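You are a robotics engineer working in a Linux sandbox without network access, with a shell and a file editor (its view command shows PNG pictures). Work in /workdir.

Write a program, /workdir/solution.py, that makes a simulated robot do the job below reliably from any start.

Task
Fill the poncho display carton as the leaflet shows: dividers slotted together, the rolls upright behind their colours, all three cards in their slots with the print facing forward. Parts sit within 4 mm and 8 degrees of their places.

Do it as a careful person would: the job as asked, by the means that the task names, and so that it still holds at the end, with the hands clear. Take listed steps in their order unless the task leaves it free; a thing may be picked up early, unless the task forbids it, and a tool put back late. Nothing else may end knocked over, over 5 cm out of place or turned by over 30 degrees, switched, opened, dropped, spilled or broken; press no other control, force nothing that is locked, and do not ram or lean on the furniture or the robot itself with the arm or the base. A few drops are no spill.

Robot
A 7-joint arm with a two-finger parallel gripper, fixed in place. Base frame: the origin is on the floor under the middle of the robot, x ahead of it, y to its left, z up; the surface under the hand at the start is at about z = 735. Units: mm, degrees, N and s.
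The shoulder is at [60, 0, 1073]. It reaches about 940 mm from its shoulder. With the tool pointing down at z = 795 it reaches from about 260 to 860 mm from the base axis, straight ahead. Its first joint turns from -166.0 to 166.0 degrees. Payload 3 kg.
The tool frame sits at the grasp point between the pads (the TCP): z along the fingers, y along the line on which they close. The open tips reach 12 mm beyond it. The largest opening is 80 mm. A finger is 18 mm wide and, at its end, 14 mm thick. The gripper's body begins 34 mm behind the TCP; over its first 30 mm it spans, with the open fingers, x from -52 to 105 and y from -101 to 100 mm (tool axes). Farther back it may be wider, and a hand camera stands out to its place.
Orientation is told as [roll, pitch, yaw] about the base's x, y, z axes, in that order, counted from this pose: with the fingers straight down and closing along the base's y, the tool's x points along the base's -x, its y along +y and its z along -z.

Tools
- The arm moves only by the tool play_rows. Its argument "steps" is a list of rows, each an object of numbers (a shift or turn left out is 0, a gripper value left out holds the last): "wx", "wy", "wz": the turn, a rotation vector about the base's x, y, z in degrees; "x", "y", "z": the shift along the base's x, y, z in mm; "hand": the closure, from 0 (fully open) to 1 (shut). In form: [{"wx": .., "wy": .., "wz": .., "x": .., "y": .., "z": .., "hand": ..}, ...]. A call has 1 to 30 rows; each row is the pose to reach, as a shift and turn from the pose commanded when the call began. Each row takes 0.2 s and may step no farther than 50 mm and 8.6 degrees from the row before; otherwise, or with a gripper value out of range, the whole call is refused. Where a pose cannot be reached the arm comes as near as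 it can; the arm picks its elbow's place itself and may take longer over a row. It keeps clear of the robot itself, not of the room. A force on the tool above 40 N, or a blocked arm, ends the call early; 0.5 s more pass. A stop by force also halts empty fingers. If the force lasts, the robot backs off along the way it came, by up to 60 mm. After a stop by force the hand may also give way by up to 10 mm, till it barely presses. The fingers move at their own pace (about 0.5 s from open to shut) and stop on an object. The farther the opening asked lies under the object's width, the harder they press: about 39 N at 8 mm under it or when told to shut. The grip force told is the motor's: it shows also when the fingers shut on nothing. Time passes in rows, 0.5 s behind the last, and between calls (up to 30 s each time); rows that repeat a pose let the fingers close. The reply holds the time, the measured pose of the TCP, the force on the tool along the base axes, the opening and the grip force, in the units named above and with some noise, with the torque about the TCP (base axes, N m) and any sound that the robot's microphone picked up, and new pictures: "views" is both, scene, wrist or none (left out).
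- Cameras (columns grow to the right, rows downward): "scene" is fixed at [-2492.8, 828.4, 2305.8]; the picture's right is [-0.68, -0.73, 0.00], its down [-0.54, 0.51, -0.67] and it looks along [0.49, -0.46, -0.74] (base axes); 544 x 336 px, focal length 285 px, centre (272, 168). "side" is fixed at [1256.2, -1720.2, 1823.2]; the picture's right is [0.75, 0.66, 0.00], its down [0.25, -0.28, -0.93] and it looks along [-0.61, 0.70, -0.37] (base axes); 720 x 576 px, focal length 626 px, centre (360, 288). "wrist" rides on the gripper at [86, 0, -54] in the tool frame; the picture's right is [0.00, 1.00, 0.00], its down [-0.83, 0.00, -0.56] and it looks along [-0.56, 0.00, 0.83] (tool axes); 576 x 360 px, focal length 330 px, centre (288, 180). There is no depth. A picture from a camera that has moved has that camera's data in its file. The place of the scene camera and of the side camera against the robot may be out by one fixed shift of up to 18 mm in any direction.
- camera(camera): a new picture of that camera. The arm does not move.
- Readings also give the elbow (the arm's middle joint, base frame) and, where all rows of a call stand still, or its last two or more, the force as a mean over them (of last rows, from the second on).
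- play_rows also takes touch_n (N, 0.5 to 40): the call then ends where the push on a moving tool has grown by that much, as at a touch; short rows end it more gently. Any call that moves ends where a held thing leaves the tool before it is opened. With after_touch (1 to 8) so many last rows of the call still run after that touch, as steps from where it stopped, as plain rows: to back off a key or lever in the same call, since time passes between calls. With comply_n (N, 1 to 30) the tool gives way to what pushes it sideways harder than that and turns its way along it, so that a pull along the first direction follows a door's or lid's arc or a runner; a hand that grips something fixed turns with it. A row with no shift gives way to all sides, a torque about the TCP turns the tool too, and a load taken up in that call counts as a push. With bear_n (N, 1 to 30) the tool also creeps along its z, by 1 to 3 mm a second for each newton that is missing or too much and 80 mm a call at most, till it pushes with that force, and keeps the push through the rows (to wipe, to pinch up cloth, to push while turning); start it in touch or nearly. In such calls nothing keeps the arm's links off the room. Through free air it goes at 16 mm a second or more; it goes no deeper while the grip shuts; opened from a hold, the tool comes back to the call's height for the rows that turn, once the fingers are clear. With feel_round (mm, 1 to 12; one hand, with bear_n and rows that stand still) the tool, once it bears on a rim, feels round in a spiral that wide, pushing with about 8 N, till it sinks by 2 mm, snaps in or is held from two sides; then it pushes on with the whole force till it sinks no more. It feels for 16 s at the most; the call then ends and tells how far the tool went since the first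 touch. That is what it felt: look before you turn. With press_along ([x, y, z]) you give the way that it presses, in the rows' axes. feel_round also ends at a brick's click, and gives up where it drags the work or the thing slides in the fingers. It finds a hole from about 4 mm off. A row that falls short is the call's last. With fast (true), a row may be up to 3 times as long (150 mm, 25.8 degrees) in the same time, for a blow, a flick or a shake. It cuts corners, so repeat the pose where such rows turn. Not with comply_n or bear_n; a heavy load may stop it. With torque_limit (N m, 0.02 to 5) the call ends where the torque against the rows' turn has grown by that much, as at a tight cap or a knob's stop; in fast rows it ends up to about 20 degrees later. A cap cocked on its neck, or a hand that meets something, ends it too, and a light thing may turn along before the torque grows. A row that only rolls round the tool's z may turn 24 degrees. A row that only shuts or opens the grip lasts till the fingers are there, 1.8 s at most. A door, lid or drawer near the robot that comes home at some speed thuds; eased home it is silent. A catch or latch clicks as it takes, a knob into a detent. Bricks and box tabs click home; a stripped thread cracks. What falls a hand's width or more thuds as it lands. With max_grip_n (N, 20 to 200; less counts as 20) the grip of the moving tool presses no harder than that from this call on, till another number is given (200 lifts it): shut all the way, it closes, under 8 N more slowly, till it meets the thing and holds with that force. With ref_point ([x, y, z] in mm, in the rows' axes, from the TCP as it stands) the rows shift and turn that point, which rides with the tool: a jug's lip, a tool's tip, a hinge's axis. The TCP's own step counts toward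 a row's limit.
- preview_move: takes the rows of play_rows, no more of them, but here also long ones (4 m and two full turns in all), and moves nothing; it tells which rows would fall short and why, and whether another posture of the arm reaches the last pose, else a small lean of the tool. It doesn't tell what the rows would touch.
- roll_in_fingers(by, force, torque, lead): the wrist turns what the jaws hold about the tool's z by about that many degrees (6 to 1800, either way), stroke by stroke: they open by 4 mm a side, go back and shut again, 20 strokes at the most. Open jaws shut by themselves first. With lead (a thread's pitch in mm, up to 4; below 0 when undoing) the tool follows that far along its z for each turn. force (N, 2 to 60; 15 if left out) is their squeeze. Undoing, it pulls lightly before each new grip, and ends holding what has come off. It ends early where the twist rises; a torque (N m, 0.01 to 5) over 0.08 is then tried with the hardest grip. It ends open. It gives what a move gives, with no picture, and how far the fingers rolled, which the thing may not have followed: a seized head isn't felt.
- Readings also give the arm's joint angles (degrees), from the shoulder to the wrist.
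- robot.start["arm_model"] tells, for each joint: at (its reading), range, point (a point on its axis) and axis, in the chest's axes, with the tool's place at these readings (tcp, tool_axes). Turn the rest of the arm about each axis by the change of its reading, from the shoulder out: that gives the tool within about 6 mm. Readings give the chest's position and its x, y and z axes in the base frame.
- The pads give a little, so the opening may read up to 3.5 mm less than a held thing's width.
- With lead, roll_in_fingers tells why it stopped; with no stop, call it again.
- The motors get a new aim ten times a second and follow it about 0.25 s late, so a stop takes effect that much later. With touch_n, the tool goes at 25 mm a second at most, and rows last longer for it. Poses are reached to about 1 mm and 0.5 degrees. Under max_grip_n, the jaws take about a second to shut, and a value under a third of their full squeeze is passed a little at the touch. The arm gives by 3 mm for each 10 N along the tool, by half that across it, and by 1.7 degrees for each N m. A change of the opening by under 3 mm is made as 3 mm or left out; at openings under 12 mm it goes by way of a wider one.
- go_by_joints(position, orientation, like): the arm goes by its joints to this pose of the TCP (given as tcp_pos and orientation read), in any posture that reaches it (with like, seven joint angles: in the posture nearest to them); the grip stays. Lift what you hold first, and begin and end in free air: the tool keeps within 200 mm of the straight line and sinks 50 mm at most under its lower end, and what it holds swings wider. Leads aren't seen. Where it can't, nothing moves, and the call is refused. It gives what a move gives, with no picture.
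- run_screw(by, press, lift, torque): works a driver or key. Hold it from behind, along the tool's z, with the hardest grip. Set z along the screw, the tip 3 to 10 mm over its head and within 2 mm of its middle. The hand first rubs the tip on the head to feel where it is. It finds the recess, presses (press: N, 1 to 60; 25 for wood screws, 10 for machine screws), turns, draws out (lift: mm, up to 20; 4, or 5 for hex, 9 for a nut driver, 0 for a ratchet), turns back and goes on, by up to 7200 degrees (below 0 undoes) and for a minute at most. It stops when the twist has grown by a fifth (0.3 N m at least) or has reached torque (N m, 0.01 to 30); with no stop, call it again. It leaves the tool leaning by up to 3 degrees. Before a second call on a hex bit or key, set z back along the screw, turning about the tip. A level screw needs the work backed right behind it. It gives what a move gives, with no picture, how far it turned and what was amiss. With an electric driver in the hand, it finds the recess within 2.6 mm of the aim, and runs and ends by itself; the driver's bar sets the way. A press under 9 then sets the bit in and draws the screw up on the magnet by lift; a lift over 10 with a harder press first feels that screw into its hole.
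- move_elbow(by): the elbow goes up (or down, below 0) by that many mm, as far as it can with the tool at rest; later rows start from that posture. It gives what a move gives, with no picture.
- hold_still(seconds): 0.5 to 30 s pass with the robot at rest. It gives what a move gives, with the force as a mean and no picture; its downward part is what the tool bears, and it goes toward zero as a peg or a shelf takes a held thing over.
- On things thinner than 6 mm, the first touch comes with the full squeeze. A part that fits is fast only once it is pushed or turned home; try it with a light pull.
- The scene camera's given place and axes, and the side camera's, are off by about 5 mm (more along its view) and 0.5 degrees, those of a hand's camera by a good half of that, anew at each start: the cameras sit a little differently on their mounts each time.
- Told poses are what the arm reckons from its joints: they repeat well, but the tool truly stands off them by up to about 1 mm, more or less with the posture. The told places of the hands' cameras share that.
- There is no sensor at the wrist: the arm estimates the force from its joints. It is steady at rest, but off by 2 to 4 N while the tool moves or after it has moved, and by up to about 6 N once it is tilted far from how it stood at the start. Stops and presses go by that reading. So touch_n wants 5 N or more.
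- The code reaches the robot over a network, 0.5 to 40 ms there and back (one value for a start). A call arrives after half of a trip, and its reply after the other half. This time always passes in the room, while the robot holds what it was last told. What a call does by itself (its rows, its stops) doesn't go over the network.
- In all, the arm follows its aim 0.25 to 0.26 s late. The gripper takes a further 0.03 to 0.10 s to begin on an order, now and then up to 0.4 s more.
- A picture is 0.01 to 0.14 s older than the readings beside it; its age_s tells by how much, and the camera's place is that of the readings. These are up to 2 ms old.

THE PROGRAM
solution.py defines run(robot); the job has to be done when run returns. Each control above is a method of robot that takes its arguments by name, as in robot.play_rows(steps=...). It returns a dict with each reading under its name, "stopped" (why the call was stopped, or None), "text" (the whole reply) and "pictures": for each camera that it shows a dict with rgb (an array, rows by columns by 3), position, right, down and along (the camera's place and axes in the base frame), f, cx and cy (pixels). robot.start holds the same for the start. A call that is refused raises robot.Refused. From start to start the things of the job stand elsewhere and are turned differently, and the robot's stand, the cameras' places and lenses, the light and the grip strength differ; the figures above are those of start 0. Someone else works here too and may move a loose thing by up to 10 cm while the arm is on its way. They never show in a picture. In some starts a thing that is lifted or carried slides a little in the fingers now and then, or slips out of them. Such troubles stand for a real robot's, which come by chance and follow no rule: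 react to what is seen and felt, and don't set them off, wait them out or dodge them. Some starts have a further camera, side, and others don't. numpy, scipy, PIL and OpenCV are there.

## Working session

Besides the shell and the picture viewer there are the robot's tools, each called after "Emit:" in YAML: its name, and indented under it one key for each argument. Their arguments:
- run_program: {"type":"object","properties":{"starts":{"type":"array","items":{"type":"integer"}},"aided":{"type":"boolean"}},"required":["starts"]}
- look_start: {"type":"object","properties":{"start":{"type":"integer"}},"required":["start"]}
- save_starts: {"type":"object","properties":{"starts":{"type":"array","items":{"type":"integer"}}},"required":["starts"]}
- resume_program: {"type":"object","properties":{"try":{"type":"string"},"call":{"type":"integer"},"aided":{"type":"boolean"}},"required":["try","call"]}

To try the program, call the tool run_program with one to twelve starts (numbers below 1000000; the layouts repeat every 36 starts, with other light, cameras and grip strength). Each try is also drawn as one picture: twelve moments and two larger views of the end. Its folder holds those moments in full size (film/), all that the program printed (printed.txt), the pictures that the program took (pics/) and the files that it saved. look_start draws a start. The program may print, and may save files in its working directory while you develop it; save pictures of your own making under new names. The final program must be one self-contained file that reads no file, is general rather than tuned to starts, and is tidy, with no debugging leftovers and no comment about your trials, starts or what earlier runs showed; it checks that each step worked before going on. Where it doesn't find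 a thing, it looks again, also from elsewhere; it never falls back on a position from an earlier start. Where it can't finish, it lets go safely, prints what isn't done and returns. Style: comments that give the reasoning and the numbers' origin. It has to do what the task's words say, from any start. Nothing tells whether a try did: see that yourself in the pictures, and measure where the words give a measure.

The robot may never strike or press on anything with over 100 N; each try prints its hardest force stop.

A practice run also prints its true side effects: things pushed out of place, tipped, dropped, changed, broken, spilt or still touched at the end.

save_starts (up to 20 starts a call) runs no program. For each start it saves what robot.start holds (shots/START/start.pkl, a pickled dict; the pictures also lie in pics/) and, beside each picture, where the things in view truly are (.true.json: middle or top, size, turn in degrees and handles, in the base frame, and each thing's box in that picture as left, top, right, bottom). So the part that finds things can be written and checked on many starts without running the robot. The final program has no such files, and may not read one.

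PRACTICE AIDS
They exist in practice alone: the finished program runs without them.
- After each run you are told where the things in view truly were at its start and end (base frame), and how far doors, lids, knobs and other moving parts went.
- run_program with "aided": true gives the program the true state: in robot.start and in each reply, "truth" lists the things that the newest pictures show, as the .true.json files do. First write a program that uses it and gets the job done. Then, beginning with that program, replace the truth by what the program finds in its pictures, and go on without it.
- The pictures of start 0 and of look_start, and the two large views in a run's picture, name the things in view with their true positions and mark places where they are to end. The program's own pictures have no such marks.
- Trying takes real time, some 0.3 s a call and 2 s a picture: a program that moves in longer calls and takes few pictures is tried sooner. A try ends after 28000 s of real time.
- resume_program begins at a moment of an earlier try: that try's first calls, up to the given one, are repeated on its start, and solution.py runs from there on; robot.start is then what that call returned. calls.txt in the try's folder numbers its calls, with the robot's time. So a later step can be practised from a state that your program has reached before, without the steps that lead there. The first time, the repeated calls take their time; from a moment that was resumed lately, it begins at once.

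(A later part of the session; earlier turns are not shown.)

```bash
cd /workdir; wc -l src/*.py dev/*.py; cat dev/build.sh; cat src/a_base.py
```

```text
   384 src/a_base.py
   146 src/b2_fallen.py
   100 src/b_find.py
   479 src/c_job.py
   342 src/d_mend.py
    41 src/z_dev.py
    35 dev/base.py
    57 dev/cal0.py
    42 dev/calx.py
    13 dev/edge.py
    23 dev/fall.py
    23 dev/fall2.py
    34 dev/fall3.py
    28 dev/fallr.py
    25 dev/hdr.py
    11 dev/hue.py
    15 dev/inhand.py
    44 dev/kin.py
    13 dev/layouts.py
    14 dev/lib.py
    11 dev/m.py
    14 dev/mont.py
    14 dev/moved.py
    30 dev/ortho.py
    18 dev/plan.py
    33 dev/rec.py
    24 dev/resc.py
    19 dev/sheets.py
    45 dev/sum.py
     7 dev/x_a.py
    25 dev/x_drop.py
    91 dev/x_exp2.py
    70 dev/x_exp3.py
    29 dev/x_exp4.py
    36 dev/x_rec.py
  2335 total
#!/bin/bash
cd /workdir; cat src/a_base.py src/b_find.py src/b2_fallen.py src/c_job.py src/d_mend.py $@ src/z_dev.py > solution.py; python3 -m py_compile solution.py
from collections import namedtuple
from contextlib import suppress
from itertools import product
from operator import itemgetter

import cv2
import numpy as np
from scipy.optimize import least_squares
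from scipy.spatial import cKDTree
from scipy.spatial.transform import Rotation

RIM = 63.0
TABLE_TO_MAT = 11.0
CAMERA_IN_TOOL = np.array([86.0, 0.0, -54.0])
CAMERA_TILT = 34.2
SHOULDER = np.array([60.0, 0.0, 1073.0])
WRIST_IN_TOOL = np.array([0.0, 0.0, -210.4])
STRETCH_LIMIT = 710.0
DOWN = np.diag([-1.0, 1.0, -1.0, 1.0])
first = itemgetter(0)


class Trouble(Exception):
    """A step did not work out; the text says which."""


class Lost(Trouble):
    """The held thing has left the fingers."""


class Stuck(Trouble):
    """Trying again would not help."""


# ---------------------------------------------------------------- geometry

def pose(x=0.0, y=0.0, z=0.0, rx=0.0, ry=0.0, rz=0.0):
    """A 4 x 4 pose: turned about x, y, z in that order (degrees), then shifted. Arrays give a stack."""
    values = np.stack(np.broadcast_arrays(x, y, z, rx, ry, rz), -1)
    T = np.zeros((*values.shape[:-1], 4, 4))
    T[..., :3, :3] = Rotation.from_euler('xyz', values[..., 3:], degrees=True).as_matrix()
    T[..., :3, 3], T[..., 3, 3] = values[..., :3], 1.0
    return T


def apply(T, points):
    return np.asarray(points, float) @ T[:3, :3].T + T[:3, 3]


def inverse(T):
    return np.linalg.inv(T)


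def unit(vector):
    return np.asarray(vector, float) / np.linalg.norm(vector)


def wrap(angle, middle=0.0):
    return (angle - middle + 180.0) % 360.0 - 180.0 + middle


def heading(T):
    return np.degrees(np.arctan2(T[1, 0], T[0, 0]))


def raised(T, by):
    return pose(z=by) @ T


def difference(start, goal):
    """The shift and the rotation vector (degrees) from one pose to another."""
    return goal[:3, 3] - start[:3, 3], Rotation.from_matrix(goal[:3, :3] @ start[:3, :3].T).as_rotvec(degrees=True)


def between(start, goal, part):
    shift, turn = difference(start, goal)
    T = pose(*(start[:3, 3] + part * shift))
    T[:3, :3] = Rotation.from_rotvec(part * turn, degrees=True).as_matrix() @ start[:3, :3]
    return T


def nearest_on_path(path, T):
    options = []
    for start, goal in zip(path, path[1:]):
        way = goal[:3, 3] - start[:3, 3]
        options.append(between(start, goal, np.clip(way @ (T - start)[:3, 3] / (way @ way + 1e-9), 0, 1)))
    return min(options, key=lambda option: np.linalg.norm((option - T)[:3, 3]))


# ---------------------------------------------------------------- the arm

def wrist_of(tool):
    """How far the arm has to stretch for a tool pose, and the angles of the last two joints there."""
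    x, y, z = (SHOULDER - tool[:3, 3]) @ tool[:3, :3] - WRIST_IN_TOOL
    aside = np.hypot(x, y) - 88.0
    stretch = np.hypot(aside, z)
    at_wrist = np.arccos(np.clip((392.8 ** 2 - 326.6 ** 2 + stretch ** 2) / (2 * 392.8 * stretch), -1, 1))
    return stretch, np.degrees(np.arctan2(aside, -z) - at_wrist) - 12.0, wrap(-np.degrees(np.arctan2(y, x)), -45.0)


def reachable(tool):
    stretch, sixth, seventh = wrist_of(tool)
    off_base = np.hypot(*apply(tool, WRIST_IN_TOOL)[:2]) > 240.0
    return off_base and 230.0 <= stretch <= STRETCH_LIMIT and -3.0 <= sixth <= 170.0 and -203.0 <= seventh <= 115.0


def within_reach(tool):
    """The pose, drawn toward the shoulder on its level as far as it takes to reach it."""
    inward = unit([*(SHOULDER - tool[:3, 3])[:2], 0.0])
    for distance in range(0, 200, 5):
        nearer = pose(*(distance * inward)) @ tool
        if wrist_of(nearer)[0] <= STRETCH_LIMIT:
            break
    return nearer


def hand_boxes(opening):
    """The half of the hand on its +y side, as boxes in the tool frame (two corners of each)."""
    pad = opening / 2
    return np.array([((-9, pad, -8), (9, pad + 15, 12)), ((-11, pad, -34), (11, pad + 24, -8)),
                     ((-52, 0, -120), (33, 101, -34)), ((33, 0, -120), (105, 50, -38)),
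                     ((-55, 0, -270), (55, 55, -120))])


def hand_corners(tool, opening):
    half = np.array([corner for box in hand_boxes(opening) for corner in product(*box.T)])
    return apply(tool, np.vstack([half, half * (1, -1, 1)]))


def room_for(tool, opening, points):
    """The least distance from the hand to some points."""
    seen = apply(inverse(tool), points)
    seen[:, 1] = np.abs(seen[:, 1])
    return min(np.linalg.norm(np.maximum(low - seen, seen - high).clip(0), axis=1).min()
               for low, high in hand_boxes(opening))


class Arm:
    """Moves the tool to poses given in the base frame and takes the wrist camera's pictures."""

    def __init__(self, robot):
        self.robot = robot
        self.mount = np.eye(4)
        self.held_width = None
        self.note(robot.start)
        self.aim = self.tool

    def note(self, reply):
        self.reply = reply
        self.tool = pose(*reply['tcp_pos'], *reply['orientation']) @ DOWN
        self.opening = reply['gripper_width']
        self.stopped = reply.get('stopped')

    def check_hold(self):
        left = 'left the tool' in (self.stopped or '')
        if left:
            self.aim = self.tool
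        if self.held_width is not None and (left or self.opening < 0.3 * self.held_width):
            self.held_width = None
            raise Lost('it slipped out of the fingers')

    def move(self, *path, step=40.0, opening=None, rest=0, **options):
        """Go through the poses in straight lines. False if the robot stopped on the way."""
        poses, last = [], self.aim
        for goal in path:
            shift, turn = difference(last, goal)
            count = int(max(np.linalg.norm(shift) / step, np.linalg.norm(turn) / 7.0)) + 1
            poses += [between(last, goal, part) for part in np.arange(1, count + 1) / count]
            last = goal
        poses += [last] * rest
        for index in range(0, len(poses), 30):
            batch, rows = poses[index:index + 30], []
            for T in batch:
                values = np.concatenate(difference(self.aim, T)).tolist()
                rows.append(dict(zip(('x', 'y', 'z', 'wx', 'wy', 'wz'), values)))
                if opening is not None:
                    rows[-1]['hand'] = 1.0 - opening / 80.0
            self.note(self.robot.play_rows(steps=rows, **options))
            self.aim = nearest_on_path([self.aim] + batch, self.tool) if self.stopped else batch[-1]
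            self.check_hold()
            if self.stopped:
                return False
        return True

    def swing(self, goal):
        """Go by the joints, through free air, into the posture with the elbow upright."""
        wrist = apply(goal, WRIST_IN_TOOL) - SHOULDER
        like = [np.degrees(np.arctan2(wrist[1], wrist[0])), 20, 0, 110, 0, 55, wrist_of(goal)[2]]
        turn = Rotation.from_matrix((goal @ DOWN)[:3, :3]).as_euler('xyz', degrees=True)
        try:
            self.note(self.robot.go_by_joints(position=goal[:3, 3].tolist(), orientation=turn.tolist(),
                                              like=[float(angle) for angle in like]))
        except self.robot.Refused:
            log('REFUSED')
            long_way = abs(like[6] - wrist_of(self.aim)[2]) > 180
            return self.move(between(self.aim, goal, 0.5) @ pose(rz=180 * long_way), goal)
        self.aim = self.tool if self.stopped else goal
        self.check_hold()
        return not self.stopped

    def set_jaws(self, opening, squeeze=200):
        """Open or shut at rest; such a row lasts until the fingers are there."""
        self.held_width = None
        if abs(self.opening - opening) > 1.0:
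            self.move(rest=1, opening=opening, max_grip_n=squeeze)

    def grasp(self, width, squeeze):
        """Shut the jaws; True if they hold something of that width."""
        self.set_jaws(0, squeeze)
        if max(1.0, width - 4.0) < self.opening < width + 2.0:
            self.held_width = self.opening
        return self.held_width is not None

    def view(self):
        return View(self.reply['pictures']['wrist'], self.tool, self.mount)

    def look(self):
        self.move(rest=2, views='wrist')
        return self.view()


# ---------------------------------------------------------------- pictures

class View:
    """One wrist picture, with the camera's pose in the base frame."""

    def __init__(self, picture, tool, mount):
        self.rgb = np.asarray(picture['rgb'], np.float32)
        self.focal = picture['f']
        self.centre = np.array([picture['cx'], picture['cy']]) - 0.5
        axes = np.array([picture['right'], picture['down'], picture['along']]).T
        self.told = pose(*apply(tool, CAMERA_IN_TOOL))
        self.told[:3, :3] = Rotation.from_matrix(axes).as_matrix()
        self.camera = self.told @ mount

    def project(self, points, camera=None):
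        seen = apply(inverse(self.camera if camera is None else camera), points)
        return self.centre + self.focal * seen[..., :2] / np.maximum(seen[..., 2:], 1.0)

    def colours(self, points):
        """The colours at a grid of points; NaN outside the picture."""
        pixels = self.project(points).astype(np.float32)
        flat = pixels.reshape(-1, pixels.shape[-2], 2)
        found = cv2.remap(self.rgb, flat[..., 0], flat[..., 1], cv2.INTER_LINEAR,
                          borderMode=cv2.BORDER_CONSTANT, borderValue=(np.nan,) * 3)
        return found.reshape(*pixels.shape[:-1], 3)

    def plan(self, frame, half_x, half_y, pitch):
        """The picture as a map of the frame's x-y plane: rows along x, columns along y."""
        x, y = (np.arange(-round(half / pitch), round(half / pitch) + 1) * pitch for half in (half_x, half_y))
        grid = np.stack([*np.meshgrid(x, y, indexing='ij'), np.zeros((len(x), len(y)))], -1)
        return self.colours(apply(frame, grid)), x, y

    def on_level(self, pixel, z):
        """Where the ray through a pixel meets the level z."""
        ray = self.camera[:3, :3] @ [*((np.asarray(pixel) - self.centre) / self.focal), 1.0]
        return self.camera[:3, 3] + ray * (z - self.camera[2, 3]) / ray[2]


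def looking_at(target, yaw, distance, pitch=0.0):
    """The tool pose that has the target in the middle of the wrist picture."""
    tool = pose(rz=yaw) @ pose(ry=pitch) @ DOWN
    tilt = np.radians(CAMERA_TILT)
    spot = CAMERA_IN_TOOL + distance * np.array([-np.sin(tilt), 0.0, np.cos(tilt)])
    tool[:3, 3] = target - tool[:3, :3] @ spot
    return tool


def shifted(image, rows, columns):
    """image[r + rows, c + columns] at each place r, c; 0 beyond the border."""
    move = np.float32([[1, 0, -columns], [0, 1, -rows]])
    return cv2.warpAffine(image, move, image.shape[1::-1])


def fall_along(view, frame, spots, across, along, channel, search):
    """Where one colour channel falls most steeply across a line, near each of the spots.

    Gives the offsets along `across` (mm) and the falls (log ratio), 0 where none is seen.
    """
    offsets = np.arange(-search - 1.5, search + 1.55, 0.1)
    grid = (spots[:, None, None] + np.linspace(-1, 1, 7)[:, None, None] * along + offsets[:, None] * across)
    level = view.colours(apply(frame, grid))[..., channel].mean(1)
    whole = np.isfinite(level).all(1)
    level = np.nan_to_num(level)
    slope = -np.gradient(cv2.GaussianBlur(level, (0, 1), 4.0, borderType=cv2.BORDER_REPLICATE), axis=1)
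    best = 15 + slope[:, 15:-15].argmax(1)
    index = np.arange(len(spots))
    fall = np.log((level[index, best - 12] + 10) / (level[index, best + 12] + 10))
    inside = (best > 15) & (best < len(offsets) - 16)
    return offsets[best], np.where(whole & inside, fall, 0.0)


# ---------------------------------------------------------------- the carton

RED, GREEN, BLUE = 0, 1, 2
WHITE_EDGE = 82.0
LINER_EDGE = 111.3
Edge = namedtuple('Edge', 'spots across channel')
RIM_EDGES = ([Edge([(side * WHITE_EDGE, v, RIM) for v in range(-105, 106, 10)], (side, 0, 0), BLUE) for side in (-1, 1)]
             + [Edge([(u, side * LINER_EDGE, RIM) for u in (-70, -60, -50, -40, -13, -4, 4, 13, 40, 50, 60, 70)],
                     (0, side, 0), RED) for side in (-1, 1)])
MAT_EDGES = [Edge([(-181.5, v, 0) for v in range(100, 401, 15)], (1, 0, 0), RED),
             Edge([(u, 415.0, 0) for u in range(-170, 101, 15)], (0, -1, 0), RED)]


def spot_carton(view, rim_z):
    """The best match of the rim's pattern in a picture: its score and the carton frame."""
    middle = view.on_level(view.centre, rim_z)
    best, pitch = (0.0, None), 2.0
    for yaw in range(0, 180, 2):
        frame = pose(*middle, rz=yaw)
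        colours, x, y = view.plan(frame, 400, 400, pitch)
        level = np.log(colours + 10)
        blue, green = level[..., BLUE].copy(), level[..., GREEN] - level[..., RED]
        score = np.inf
        for side in (-1, 1):
            white = np.clip(np.nan_to_num(blue - shifted(blue, 2 * side, 0)), -0.5, 0.5)
            white = cv2.dilate(cv2.blur(white, (105, 1)), np.ones((3, 1)))
            liner = np.clip(np.nan_to_num(green - shifted(green, 0, -2 * side)), -0.5, 0.5)
            liner = cv2.dilate(cv2.blur(liner, (1, 71)), np.ones((1, 3)))
            score = np.minimum(score, np.minimum(shifted(white, side * (WHITE_EDGE - 2) / pitch, 0),
                                                 shifted(liner, 0, side * (LINER_EDGE + 2) / pitch)))
        row, column = np.unravel_index(score.argmax(), score.shape)
        if score[row, column] > best[0]:
            carton = frame @ pose(x[row], y[column], -RIM)
            facing_away = carton[:2, 0] @ carton[:2, 3] > 0
            best = score[row, column], carton if facing_away else carton @ pose(rz=180)
    return best


def edge_marks(view, frame, edges, search):
    """Pixels seen on the edges, each with its edge's point and direction."""
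    marks = []
    for spots, across, channel in edges:
        spots, across = np.array(spots, float), np.array(across)
        along = np.abs(across[[1, 0, 2]])
        offset, fall = fall_along(view, frame, spots, across, 4.0 * along, channel, search)
        pixels = view.project(apply(frame, spots + offset[:, None] * across))
        marks += [(*pixel, *spot, *along) for pixel, spot in zip(pixels[fall > 0.25], spots[fall > 0.25])]
    return np.array(marks).reshape(-1, 8)


def mark_errors(view, camera, frame, marks):
    """How many pixels each mark lies beside its edge."""
    start = view.project(apply(frame, marks[:, 2:5]), camera)
    way = view.project(apply(frame, marks[:, 2:5] + marks[:, 5:]), camera) - start
    off = marks[:, :2] - start
    return (way[:, 0] * off[:, 1] - way[:, 1] * off[:, 0]) / np.linalg.norm(way, axis=1)


def fit_edges(view, frame, edges, searches, free_height=False):
    """The frame whose edges fit one picture, and how many marks agree with it.

    The count is that of the edges along x or of those along y, whichever is less.
    """
    for search in searches:
        marks = edge_marks(view, frame, edges, search)
        if len(marks) < 12:
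            return frame, 0

        def moved(p):
            return frame @ pose(p[0], p[1], p[3] * free_height, rz=p[2])

        fit = least_squares(lambda p: np.r_[mark_errors(view, view.camera, moved(p), marks), 0.02 * p],
                            np.zeros(4), loss='soft_l1', f_scale=0.3)
        frame = moved(fit.x)
    return frame, int(marks[np.abs(fit.fun[:-4]) < 0.8, 5:7].sum(0).min())


def fit_mount(views, cartons):
    """The camera's true place on its mount and the carton frame, from several views of the rim."""
    marks = [edge_marks(view, carton, RIM_EDGES, 1.5) for view, carton in zip(views, cartons)]

    def unpack(p):
        return pose(*p[:6]), cartons[0] @ pose(*p[6:9], rz=p[9])

    def errors(p):
        mount, carton = unpack(p)
        return np.concatenate([mark_errors(view, view.told @ mount, carton, seen)
                               for view, seen in zip(views, marks)])

    fit = least_squares(errors, np.zeros(10), loss='soft_l1', f_scale=0.3)
    fit = least_squares(errors, fit.x, loss='cauchy', f_scale=0.4)
    return *unpack(fit.x), np.median(np.abs(fit.fun))
```

```bash
cd /workdir; cat src/b_find.py src/b2_fallen.py
```

```text
# ---------------------------------------------------------------- rolls

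ROLL_RADIUS, ROLL_HEIGHT, CAP_HEIGHT = 23.0, 100.0, 97.8
HUES = {'yellow': (47, 17), 'red': (357, 20), 'blue': (220, 30), 'green': (125, 45)}
Roll = namedtuple('Roll', 'colour place tint')


def colour_name(rgb):
    hue = cv2.cvtColor(np.float32([[rgb]]), cv2.COLOR_RGB2HSV)[0, 0, 0]
    return next((name for name, (middle, spread) in HUES.items() if abs(wrap(hue - middle)) < spread), None)


def tint_of(rgb):
    """A colour without its brightness."""
    level = rgb.mean(-1, keepdims=True)
    return (rgb - level) / (level + 3)


def find_rolls(view, ground, half_x, half_y):
    """The rolls that stand upright on the ground frame's x-y plane, told by their black caps."""
    frame = ground @ pose(z=CAP_HEIGHT)
    colours, x, y = view.plan(frame, half_x + 14, half_y + 14, 1.0)
    chroma = np.nan_to_num(np.ptp(colours, axis=2))
    angles = np.radians(np.arange(0, 360, 30))
    circle = np.c_[np.cos(angles), np.sin(angles)]
    ring = np.sort([shifted(chroma, *(10.0 * way)) for way in circle], axis=0)[2]
    score = cv2.blur((ring - cv2.blur(chroma, (5, 5))) / (ring + 30), (3, 3))
    rolls = []
    while score.max() > 0.3:
        row, column = np.unravel_index(score.argmax(), score.shape)
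        cv2.circle(score, (int(column), int(row)), 15, 0, -1)
        middle = np.array([x[row], y[column], 0.0])
        spokes = np.c_[circle, np.zeros(len(circle))]
        round_cap = np.nan_to_num(view.colours(apply(frame, middle + 10.0 * spokes)))
        names = [colour_name(rgb) for rgb in round_cap]
        colour = max(HUES, key=names.count)
        if names.count(colour) < 10:
            continue
        radii = np.arange(1.5, 10.5, 0.1)
        for _ in range(2):
            level = np.nan_to_num(view.colours(apply(frame, middle + spokes[:, None] * radii[:, None])).max(2))
            half = (level[:, :5].mean(1) + level[:, -5:].mean(1)) / 2
            edge = radii[0] + 0.1 * (level < half[:, None]).sum(1)
            middle = middle + 2 * (edge[:, None] * spokes).mean(0)
        dark = level[:, 0].mean() < 0.7 * np.median(level[:, -1])
        if dark and 4.2 < edge.mean() < 7.5 and edge.std() < 1.0:
            rolls.append(Roll(colour, apply(ground, middle), np.median(tint_of(round_cap), 0)))
    return rolls


def roll_shows(view, roll):
    """Whether the cap and the colour round it lie where they should; this also works at a flat angle."""
    sideways = 11.0 * unit(np.cross(roll.place - view.camera[:3, 3], (0, 0, 1)))
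    cap, *beside = np.nan_to_num(view.colours(roll.place + [0, 0, CAP_HEIGHT] + np.outer((0, -1, 1), sideways)))
    return all(colour_name(rgb) == roll.colour and np.ptp(cap) < 0.5 * np.ptp(rgb) for rgb in beside)


# ---------------------------------------------------------------- dividers and cards

THICKNESS = 3.0


def outline_score(view, foot, sheet, shifts, gap, leaning=True):
    """How clearly the ends and the top edge of an upright sheet show, for each shift (x, y, 0) of it.

    The sheet stands along the frame's y with its foot's middle at the origin, and is seen from -x.
    Colours are compared `gap` mm to either side of each edge. With `leaning`, the shift along x
    is that of the top alone.
    """
    def contrast(points, across):
        share = np.ones_like(points)
        if leaning:
            share[:, 0] = points[:, 2] / sheet.height
        spots = shifts[..., None, :] * share + points
        inner, outer = (np.log(view.colours(apply(foot, spots + way * gap * np.array(across))) + 10)
                        for way in (-1, 1))
        return np.nan_to_num(np.abs(inner - outer).max(-1)).clip(0, 0.6).mean(-1)

    heights = (6.0, 26.0) if sheet.tab < sheet.length else (sheet.height - 22, sheet.height - 3)
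    score = 1.0
    for side in (-1, 1):
        end, corner = side * sheet.tab / 2, side * sheet.length / 2
        score = score * contrast(np.linspace(*((-THICKNESS / 2, end, z) for z in heights), 8), (0, side, 0))
        score = score * contrast(np.linspace(*((THICKNESS / 2, part * corner, sheet.height)
                                               for part in (0.4, 0.9)), 8), (1, 0, 0))
    return score ** 0.25


def shift_grid(half_x, half_y, pitch):
    x, y = (np.arange(-half, half + pitch / 2, pitch) for half in (half_x, half_y))
    return np.stack([*np.meshgrid(x, y, indexing='ij'), np.zeros((len(x), len(y)))], -1)


def peak(grid, score):
    """The middle of the highest hill of a score over a grid, and its height."""
    top = np.unravel_index(score.argmax(), score.shape)
    weight = np.maximum(score - 0.8 * score[top], 0) * (np.linalg.norm(grid - grid[top], axis=-1) < 3.0) + 1e-12
    return (grid * weight[..., None]).sum((0, 1)) / weight.sum(), score[top]


# ---------------------------------------------------------------- things that have fallen
# A guess is a frame in the thing's middle, with y along its length; for a sheet, x is its normal.

def look_up(view, image, middles, axes, points):
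    """The image's values at points given along each guess's axes; NaN outside the picture."""
    turn = view.camera[:3, :3].astype(np.float32)
    seen = np.float32(points) @ (np.float32(axes) @ turn) + np.float32(middles - view.camera[:3, 3])[:, None] @ turn
    pixels = seen[..., :2] * (view.focal / seen[..., 2:]) + view.centre
    return cv2.remap(image, np.float32(pixels), None, cv2.INTER_LINEAR,
                     borderMode=cv2.BORDER_CONSTANT, borderValue=(np.nan,) * 4)


def scatter(rng, places, length, width):
    """Guesses in the mat frame at places on its plan: flat, steep, sloping or on end, on whatever may bear them."""
    count = len(places)
    lean = rng.choice((0, 0, 45, 90, 90, 135), count) + rng.normal(0, 14, count)
    slope = rng.normal(0, rng.choice((4, 20), count)) + 90 * (rng.random(count) < 0.06)
    turn = rng.choice((0, 180), count) + rng.normal(0, rng.choice((5, 90), count))
    guesses = pose(*places.T, rx=slope, rz=turn) @ pose(ry=lean)
    guesses[:, 2, 3] = np.abs(guesses[:, 2, 1:3]) @ (length, width) / 2 + rng.choice((0, 0, 0, 10, 10, 10, 62, 62, 100), count)
    return guesses


def vary(rng, guesses, amounts):
    """The guesses, moved at random: most along their length and about it, which shows least."""
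    steps = rng.normal(size=(len(guesses), 6)) * (0.6, 1.2, 0.6, 0.5, 1.5, 0.5)
    return guesses @ pose(*(steps.T * amounts))


def climb(rng, score, guesses, gaps):
    """Breed the best guesses, judged ever more finely; gives the winner and its score."""
    def rate(guesses, gap):
        return np.concatenate([score(guesses[index:index + 5000], gap) for index in range(0, len(guesses), 5000)])

    for stage, gap in enumerate(gaps):
        guesses = guesses[np.argsort(-rate(guesses, gap))]
        niches = np.round(guesses[:, :3, 1:] * (2, 2, 1 / 15)).astype(int)
        guesses = guesses[np.sort(np.unique(niches, axis=0, return_index=True)[1])[:max(20, 2500 >> stage)]]
        for _ in range(5 + 2 * stage):
            trials = vary(rng, np.repeat(guesses, 16, 0), np.tile(np.linspace(0, gap, 16), len(guesses)))
            scores = rate(trials, gap).reshape(-1, 16)
            guesses = trials[16 * np.arange(len(guesses)) + scores.argmax(1)]
    return guesses[scores.max(1).argmax()], scores.max()


def likeness(view, tint):
    """How well each pixel's tint agrees, from 0 to 1."""
    off = np.linalg.norm(tint_of(view.rgb) - tint, axis=2) / max(np.linalg.norm(tint), 0.3)
    return np.float32(2.4 - 4 * off).clip(0, 1)


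def sheet_score(views, sheet, tints, panels):
    images = []
    for view in views:
        unexplained = np.ones(view.rgb.shape[:2], np.uint8)
        cv2.polylines(unexplained, np.int32(np.round(view.project(panels))), True, 0)
        images.append(np.dstack([np.log(view.rgb[..., (RED, BLUE)] + 10), cv2.distanceTransform(unexplained, cv2.DIST_L2, 3),
                                 np.max([likeness(view, tint) for tint in tints], 0)]))
    half = np.array([sheet.length, sheet.height]) / 2
    face = np.array([(x * sheet.tab / 2, y * half[1], 0) for x in (-0.8, -0.4, 0, 0.4, 0.8) for y in (-0.6, 0, 0.6)])

    def score(guesses, gap):
        middles, axes = guesses[:, :3, 3], guesses[:, :3, [1, 2, 0]].transpose(0, 2, 1)
        count = 4 if gap > 6 else 8
        spread = (np.arange(count) + 0.5) / count * 2 - 1
        total = 1.0
        for out, way in ((1, -1), (1, 1), (0, -1), (0, 1)):
            along, outward, length = axes[:, 1 - out], way * axes[:, out], half[1 - out]
            centres = middles + half[out] * outward
            if sheet.tab < sheet.length and (out, way) == (1, -1):
                length = sheet.tab / 2
            elif sheet.tab < sheet.length and out == 0:
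                centres, length = centres + 15 * along, length - 15
            points = [(length * part, step, 0) for step in (-gap, gap) for part in spread]
            found, weights = 0.0, 0.7
            for view, image in zip(views, images):
                across = np.cross(along, view.camera[:3, 3] - centres)
                across /= np.linalg.norm(across, axis=1, keepdims=True)
                opening, thick = (across * outward).sum(1), THICKNESS * np.abs((across * axes[:, 2]).sum(1))
                across *= np.sign(opening)[:, None]
                inner, outer = np.split(look_up(view, image, centres + across * thick[:, None] / 2,
                                                np.stack([along, across, outward], 1), points), 2, 1)
                fresh = ((inner[..., 2] + outer[..., 2] - 2 * gap - 2) / 3).clip(0.35, 1)
                edge = fresh * inner[..., 3] * (np.abs(inner - outer)[..., :2].mean(-1) / 0.2).clip(0, 1)
                weight = ((np.abs(opening) * half[out] + thick) / (3 * gap + 4)).clip(0, 1)
                found = found + weight * np.nan_to_num(edge).mean(1)
                weights = weights + weight * np.isfinite(edge).mean(1)
            total = total * (0.1 + found / weights)
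        alike = np.stack([look_up(view, image, middles, axes, face)[..., 3] for view, image in zip(views, images)])
        alike = np.nansum(alike, (0, 2)) / (np.isfinite(alike).sum((0, 2)) + 1)
        return total ** 0.25 * np.minimum(alike / 0.7, 1) ** 2
    return score


def right_way_round(views, sheet, middle):
    """Of the four ways in which a sheet fits its outline, the foot frame whose holes and print are seen best."""
    def evidence(foot, view):
        sight = unit(apply(inverse(foot), view.camera[:3, 3]) - (0, 0, sheet.height / 2))[0]
        plain = np.median(np.log(view.colours(apply(foot, patch(sheet.tab / 2 - 4, 6, sheet.height - 4))) + 10), 0)

        def oddness(points):
            return np.abs(np.log(view.colours(apply(foot, points)) + 10) - plain).mean(1).clip(0, 0.5).mean()

        holes = oddness(sheet.holes) if len(sheet.holes) else 0.0
        ink = oddness(sheet.ink) - 0.06 if len(sheet.ink) and sight < 0 else 0.0
        return np.nan_to_num(sight ** 2 * (holes + ink))

    feet = [middle @ pose(rx=over, rz=turn) @ pose(z=-sheet.height / 2) for over in (0, 180) for turn in (0, 180)]
    log('WAYS', np.array([sum(evidence(foot, view) for view in views) for foot in feet]))
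    return max(feet, key=lambda foot: sum(evidence(foot, view) for view in views))


def roll_patches(gap):
    """Patches of points (along, across, toward the camera) on a roll and round it, each with the share of colour due."""
    def skin(heights, inset=gap):
        return [(z - 50, (ROLL_RADIUS - inset) * np.sin(angle), (ROLL_RADIUS - inset) * np.cos(angle))
                for z in heights for angle in np.radians((-80, -40, 0, 40, 80))]

    round_it = [(z - 50, side * (ROLL_RADIUS + gap), 0) for z in (10, 68, 80) for side in (-1, 1)]
    ends = [(-50 - gap, 0, 23 + gap), (-50 - gap, 0, -23 - gap), (50 + gap, 0, 0)]
    return skin((1 + gap, 18 - gap)), skin((59 + gap, 87 - gap)), skin((19 + gap, 57 - gap), 0), round_it + ends


def roll_score(views, tint, known):
    masks = []
    for view in views:
        mask = likeness(view, tint)
        for outline in known:
            cv2.fillConvexPoly(mask, cv2.convexHull(np.int32(np.round(view.project(outline)))), np.nan)
        masks.append(mask)

    def score(guesses, gap):
        patches = roll_patches(gap)
        member = np.repeat(np.eye(4), [len(patch) for patch in patches], 0)
        middles, along = guesses[:, :3, 3], guesses[:, :3, 1]
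        right, seen = 0.0, 4.0
        for view, mask in zip(views, masks):
            across = np.cross(view.camera[:3, 3] - middles, along)
            across /= np.linalg.norm(across, axis=1, keepdims=True)
            found = look_up(view, mask, middles, np.stack([along, across, np.cross(along, across)], 1), np.vstack(patches))
            right = right + np.nan_to_num(np.abs(found - member[:, 2:].sum(1))) @ member
            seen = seen + np.isfinite(found) @ member
        return (right / seen).prod(1)
    return score
```

```bash
cd /workdir; sed -n 1,250p src/c_job.py
```

```text
# ---------------------------------------------------------------- the job

def patch(half, low, high, middles=(0,), pitch=3.0):
    """A grid of points in a sheet's plane: from low to high, and `half` to each side of the middles."""
    return np.array([(0, middle + y, z) for middle in middles for y in np.linspace(-half, half, int(2 * half / pitch) + 1)
                     for z in np.linspace(low, high, int((high - low) / pitch) + 1)])


Sheet = namedtuple('Sheet', 'name length height tab depths stand rail seat holes ink')
LONG, SHORT = (221, 120, patch(1.5, 32, 52, (-53, 0, 53), 1.5)), (154, 140, patch(1.5, 4, 24, (-26.5, 26.5), 1.5))
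DIVIDERS = [Sheet(name, length, 56, length, (20, 14), pose(-155 + 43.1 * k, 275), rail, pose(u, v, 4, rz=turn), holes, ())
            for k, (name, (length, rail, holes), u, v, turn) in enumerate((
                ('back long divider', LONG, 26.5, 0, 0), ('front long divider', LONG, -26.5, 0, 0),
                ('left short divider', SHORT, 0, 53, -90), ('middle short divider', SHORT, 0, 0, -90),
                ('right short divider', SHORT, 0, -53, -90)))]
CARDS = [Sheet('header card', 220, 122, 160, (24, 18, 12), pose(116, 275), 120, pose(84, 0, 33),
               patch(10, 5, 25, (-95, 95)), patch(25, 85, 105)),
         Sheet('ONE SIZE card', 52, 66, 52, (8,), pose(69, 220), 40, pose(-84, -55, 33), (), patch(9, 42, 57)),
         Sheet('NEW card', 52, 66, 52, (8,), pose(69, 330), 40, pose(-84, 55, 33), (), patch(18, 42, 57))]
Cell = namedtuple('Cell', 'name colour place')
CELLS = [Cell(f'{row} {colour} roll', colour, (u, v, 4.0))
         for colour, v in zip(HUES, (79.5, 26.5, -26.5, -79.5))
         for row, u in (('back', 53.0), ('middle', 0.0), ('front', -53.0))]
ROLL_GRIP = 78.0
ROLL_OUTLINE = np.array([(radius * np.cos(angle), radius * np.sin(angle), z)
                         for radius, z in (*((23, z) for z in (0, 15, 30, 45, 60, 74, 87)), (15, 96), (5, 100))
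                         for angle in np.radians(np.arange(0, 360, 15))])
RIM_OUTLINE = np.array([(u, side * 115, RIM) for side in (-1, 1) for u in range(-90, 91, 10)]
                       + [(side * 90, v, RIM) for side in (-1, 1) for v in range(-110, 111, 10)])
LEAFLET = np.array([(167 + 0.58 * z, v, z) for v in range(-210, 211, 15) for z in range(0, 200, 15)])
TRAVEL = 230.0
RAIL = 12.0
LANE = 160.0
BOARD_FRONT, BOARD_SIDE, TABLE_FRONT = -185.0, 421.0, -225.0


def edge_of(sheet, height):
    return np.linspace((0, -sheet.length / 2, height), (0, sheet.length / 2, height), 23)


def face_of(sheet):
    face = patch(sheet.length / 2, 0, sheet.height, pitch=4)
    return face[(np.abs(face[:, 1]) <= sheet.tab / 2) | (face[:, 2] >= 30)]


def ways_to_stand(sheet):
    """The ways in which a sheet can go into its stand, with the regrips that each leaves to do."""
    for quarters, turn in product((0, 1, -1, 2), (0, 180)):
        foot = (pose(z=(sheet.length if quarters % 2 else sheet.height) / 2, rx=90 * quarters, rz=turn)
                @ pose(z=-sheet.height / 2))
        yield max(abs(quarters), turn > 0 and 'card' in sheet.name), foot


def scoop(foot, grip, face, wedge, opening):
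    """The tool poses and openings that lead to a grip on a sheet whose underside is hard to get at.

    The hand comes in steeper than the sheet by the wedge angle. The lower finger passes under the near
    edge and swings it up about the far one, while the jaws close, until the sheet lies along the fingers.
    """
    seen = apply(inverse(grip), face)
    near, far = seen[np.abs(seen[:, 0]) < 11, 2].min(), seen[:, 2].max()
    up = np.sign((foot @ grip)[2, 1])
    stages = []
    for part in np.linspace(0, 1, 9 if wedge else 2):
        width = opening + part * (12 - opening)
        aside = up * (width / 2 - 6) * (wedge > 0)
        stages.append((foot @ grip @ pose(z=far, rx=up * wedge * part) @ pose(z=near - far, rx=up * wedge * (1 - part))
                       @ pose(0, aside, -near), width))
    return stages


class Job:
    def __init__(self, robot):
        self.arm = Arm(robot)
        self.carton = None
        self.mat = None
        self.rolls = []
        self.fallen = []
        self.tints = {}
        self.rng = np.random.default_rng(0)
        self.mishaps = 0
        self.held = None
        self.done = []
        self.travel = TRAVEL

    # ------------------------------------------------------------ getting about

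    def at_travel_height(self, tool):
        return within_reach(raised(tool, max(0.0, self.carton[2, 3] + self.travel - tool[2, 3])))

    def move(self, *path, **options):
        if not self.arm.move(*path, **options):
            raise Trouble(f'the arm was {self.arm.stopped}')

    def go(self, tool):
        """Up, across and down to a pose in free air."""
        arm = self.arm
        if arm.aim[2, 3] < self.carton[2, 3] + self.travel - 15:
            self.move(self.at_travel_height(arm.aim))
        high = self.at_travel_height(tool)
        if not arm.swing(high):
            raise Trouble(f'the arm was {arm.stopped}')
        if tool[2, 3] < high[2, 3] - 1:
            self.move(tool, touch_n=15)

    def look_at(self, frame, point, yaw, distance, pitch=0.0):
        self.go(looking_at(apply(frame, point), heading(frame) + yaw, distance, pitch))
        return self.arm.look()

    def roll_outlines(self, but=None):
        places = ([roll.place for roll in self.rolls if roll is not but]
                  + [apply(self.carton, cell.place) for cell in CELLS if cell.name in self.done])
        return ([place + ROLL_OUTLINE for place in places]
                + [apply(foot, ROLL_OUTLINE) for foot in self.fallen if foot is not but])

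    def obstacles(self, but=None):
        return np.vstack([apply(self.mat, LEAFLET), apply(self.carton, RIM_OUTLINE), *self.roll_outlines(but)])

    def panels(self, but=None):
        """The carton's walls, the stands' rails and the sheets, each as foot frame, length and height."""
        panels = ([(self.carton @ pose(u), 230, RIM) for u in (-90, -79, 79, 90)]
                  + [(self.carton @ pose(0, v, rz=90), 180, RIM) for v in (-113, 113)]
                  + [(self.mat @ pose(BOARD_FRONT, z=-TABLE_TO_MAT), 2 * BOARD_SIDE, TABLE_TO_MAT),
                     (self.mat @ pose(TABLE_FRONT, z=-TABLE_TO_MAT - 30), 1000, 30)])
        for sheet in DIVIDERS + CARDS:
            panels += [(self.mat @ sheet.stand @ pose(u), sheet.rail, RAIL) for u in (-8, 8)]
            if sheet is not but:
                foot = self.carton @ sheet.seat if sheet.name in self.done else self.mat @ sheet.stand
                panels.append((foot, sheet.length, sheet.height))
        return panels

    def clutter(self, but=None):
        """Points on all that a hand may meet when it comes in low."""
        return np.vstack([self.obstacles(but), *(apply(foot, patch(length / 2, height % 11, height, pitch=11))
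                                                 for foot, length, height in self.panels(but))])

    def room(self, tool, opening, clutter):
        """How far the hand stays from the clutter, the board and the table; 0 out of reach."""
        u, v, z = apply(inverse(self.mat), hand_corners(tool, opening)).T
        off_board = np.max([z, BOARD_FRONT - u, np.abs(v) - BOARD_SIDE], 0)
        off_ground = np.minimum(off_board, np.maximum(z + TABLE_TO_MAT, TABLE_FRONT - u)).min()
        return min(off_ground, room_for(tool, opening, clutter)) if off_ground > 0 and reachable(tool) else 0.0

    def free_spot(self, footprint, grip, opening, but=None):
        """A frame on the mat, near the robot, with room for a held thing and for the hand."""
        clutter = self.clutter(but)
        on_plan = cKDTree(clutter[:, :2])
        places = [(u, v, turn) for u in range(-145, 110, 25) for v in range(-375, 200, 25) for turn in range(-180, 180, 30)]
        for u, v, turn in sorted(places, key=lambda p: np.linalg.norm(apply(self.mat, (*p[:2], 0))) + abs(p[2])):
            spot, on_mat = self.mat @ pose(u, v, rz=turn), apply(pose(u, v, rz=turn), footprint)
            if (-175 < on_mat[:, 0].min() and on_mat[:, 0].max() < 130 and on_mat[:, 1].min() > -400
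                    and on_plan.query(apply(spot, footprint)[:, :2])[0].min() > 24
                    and self.room(spot @ grip, opening, clutter) > 6 and reachable(raised(spot @ grip, 45))):
                return spot
        raise Trouble('there is no room on the mat')

    def let_go(self, opening):
        self.arm.set_jaws(opening)
        self.move(within_reach(raised(self.arm.aim, 40)), step=12)
        self.travel = TRAVEL

    # ------------------------------------------------------------ the carton and the mat

    def find_carton(self):
        arm, rim_z = self.arm, 735.0 + TABLE_TO_MAT + RIM
        azimuth = np.degrees(np.arctan2(arm.tool[1, 3], arm.tool[0, 3]))
        for turn in (0, 30, -30, 60, -60, None):
            view = arm.look()
            carton, agree = fit_edges(view, spot_carton(view, rim_z)[1], RIM_EDGES, (5.0, 2.0), True)
            log('spot', agree)
            if agree >= 16:
                self.carton = carton
                return
            if turn is not None:
                arm.swing(looking_at(apply(pose(rz=azimuth + turn), [610, 0, rim_z]), azimuth + turn, 460, 10))
        raise Trouble('the carton was not found')

    def calibrate(self):
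        for _ in range(3):
            self.find_carton()
            views, cartons = [], []
            for point, yaw, distance, pitch in (((0, 0), -60, 280, 0), ((0, 90), 0, 300, 0), ((0, -90), 0, 300, 0),
                                                ((-110, 0), 90, 300, 0), ((50, 0), 90, 300, 0), ((0, 0), 90, 270, 30),
                                                ((0, 0), 180, 280, 0), ((0, 0), 180, 260, 20)):
                view = self.look_at(self.carton, (*point, RIM), yaw, distance, pitch)
                carton, agree = fit_edges(view, self.carton, RIM_EDGES, (8.0, 3.0, 1.5), True)
                if agree >= 12:
                    views.append(view)
                    cartons.append(carton)
            if len(views) >= 6:
                mount, carton, error = fit_mount(views, cartons)
                log('cal', len(views), error, mount[:3, 3], carton[:3, 3], heading(carton))
                if error < 0.4:
                    self.arm.mount, self.carton = mount, carton
                    return
        raise Trouble('the views of the carton do not agree')

    def follow_carton(self, view, guess):
        carton, agree = fit_edges(view, guess, RIM_EDGES, (4.0, 1.5))
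        log('track', agree, (inverse(self.carton) @ carton)[:2, 3], heading(inverse(self.carton) @ carton))
        if agree >= 8:
            self.carton = carton
        return agree >= 8

    def check_carton(self, yaw):
        for _ in range(2):
            for distance, pitch in ((300, 0), (400, 25)):
                if self.follow_carton(self.look_at(self.carton, (0, 0, RIM), yaw, distance, pitch), self.carton):
                    return
            for side in (0, 60, -60):
                view = self.look_at(self.carton, (0, side, RIM), yaw, 450, 25)
                if self.follow_carton(view, spot_carton(view, self.carton[2, 3] + RIM)[1]):
                    log('CARTON MOVED')
                    break
        raise Trouble('the carton was not found')

    def find_mat(self, guess):
        """Measure the mat by its front and left edges; gives the picture, which shows the stands."""
        waiting = [sheet for sheet in DIVIDERS + CARDS if sheet.name not in self.done]
        grid = shift_grid(120, 120, 2.0)

        def match(view, mat):
            shift, clarity = peak(grid, sum(outline_score(view, mat @ sheet.stand, sheet, grid, 2.0, False)
                                            for sheet in waiting))
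            return clarity, mat @ pose(*shift)

        self.arm.set_jaws(80)
        for pitch in (0, 10, 20):
            view = self.look_at(guess, (-50, 275, 56), 0, 335, pitch / 2)
            mat, agree = fit_edges(view, guess, MAT_EDGES, (12.0, 2.0))
            log('rack', (inverse(guess) @ mat)[:3, 3], agree)
            if agree >= 10:
                self.mat = mat
                return view
            view = self.look_at(guess, (-40, 275, 56), 0, 450, pitch)
            guess = max((match(view, guess @ pose(rz=turn)) for turn in range(-20, 21, 2)), key=first)[1]
        raise Trouble('the stands were not found')

    def learn_tints(self, view):
        for sheet in DIVIDERS + CARDS:
            face = patch(0.4 * sheet.length, 0.6 * sheet.height, 0.9 * sheet.height)
            self.tints[sheet.name] = np.nanmedian(tint_of(view.colours(apply(self.mat @ sheet.stand, face))), 0)

    # ------------------------------------------------------------ dividers and cards

    def see_sheet(self, sheet, foot, reach):
        """Where along the frame's y the sheet stands upright; None if it does not."""
        self.arm.set_jaws(80)
```

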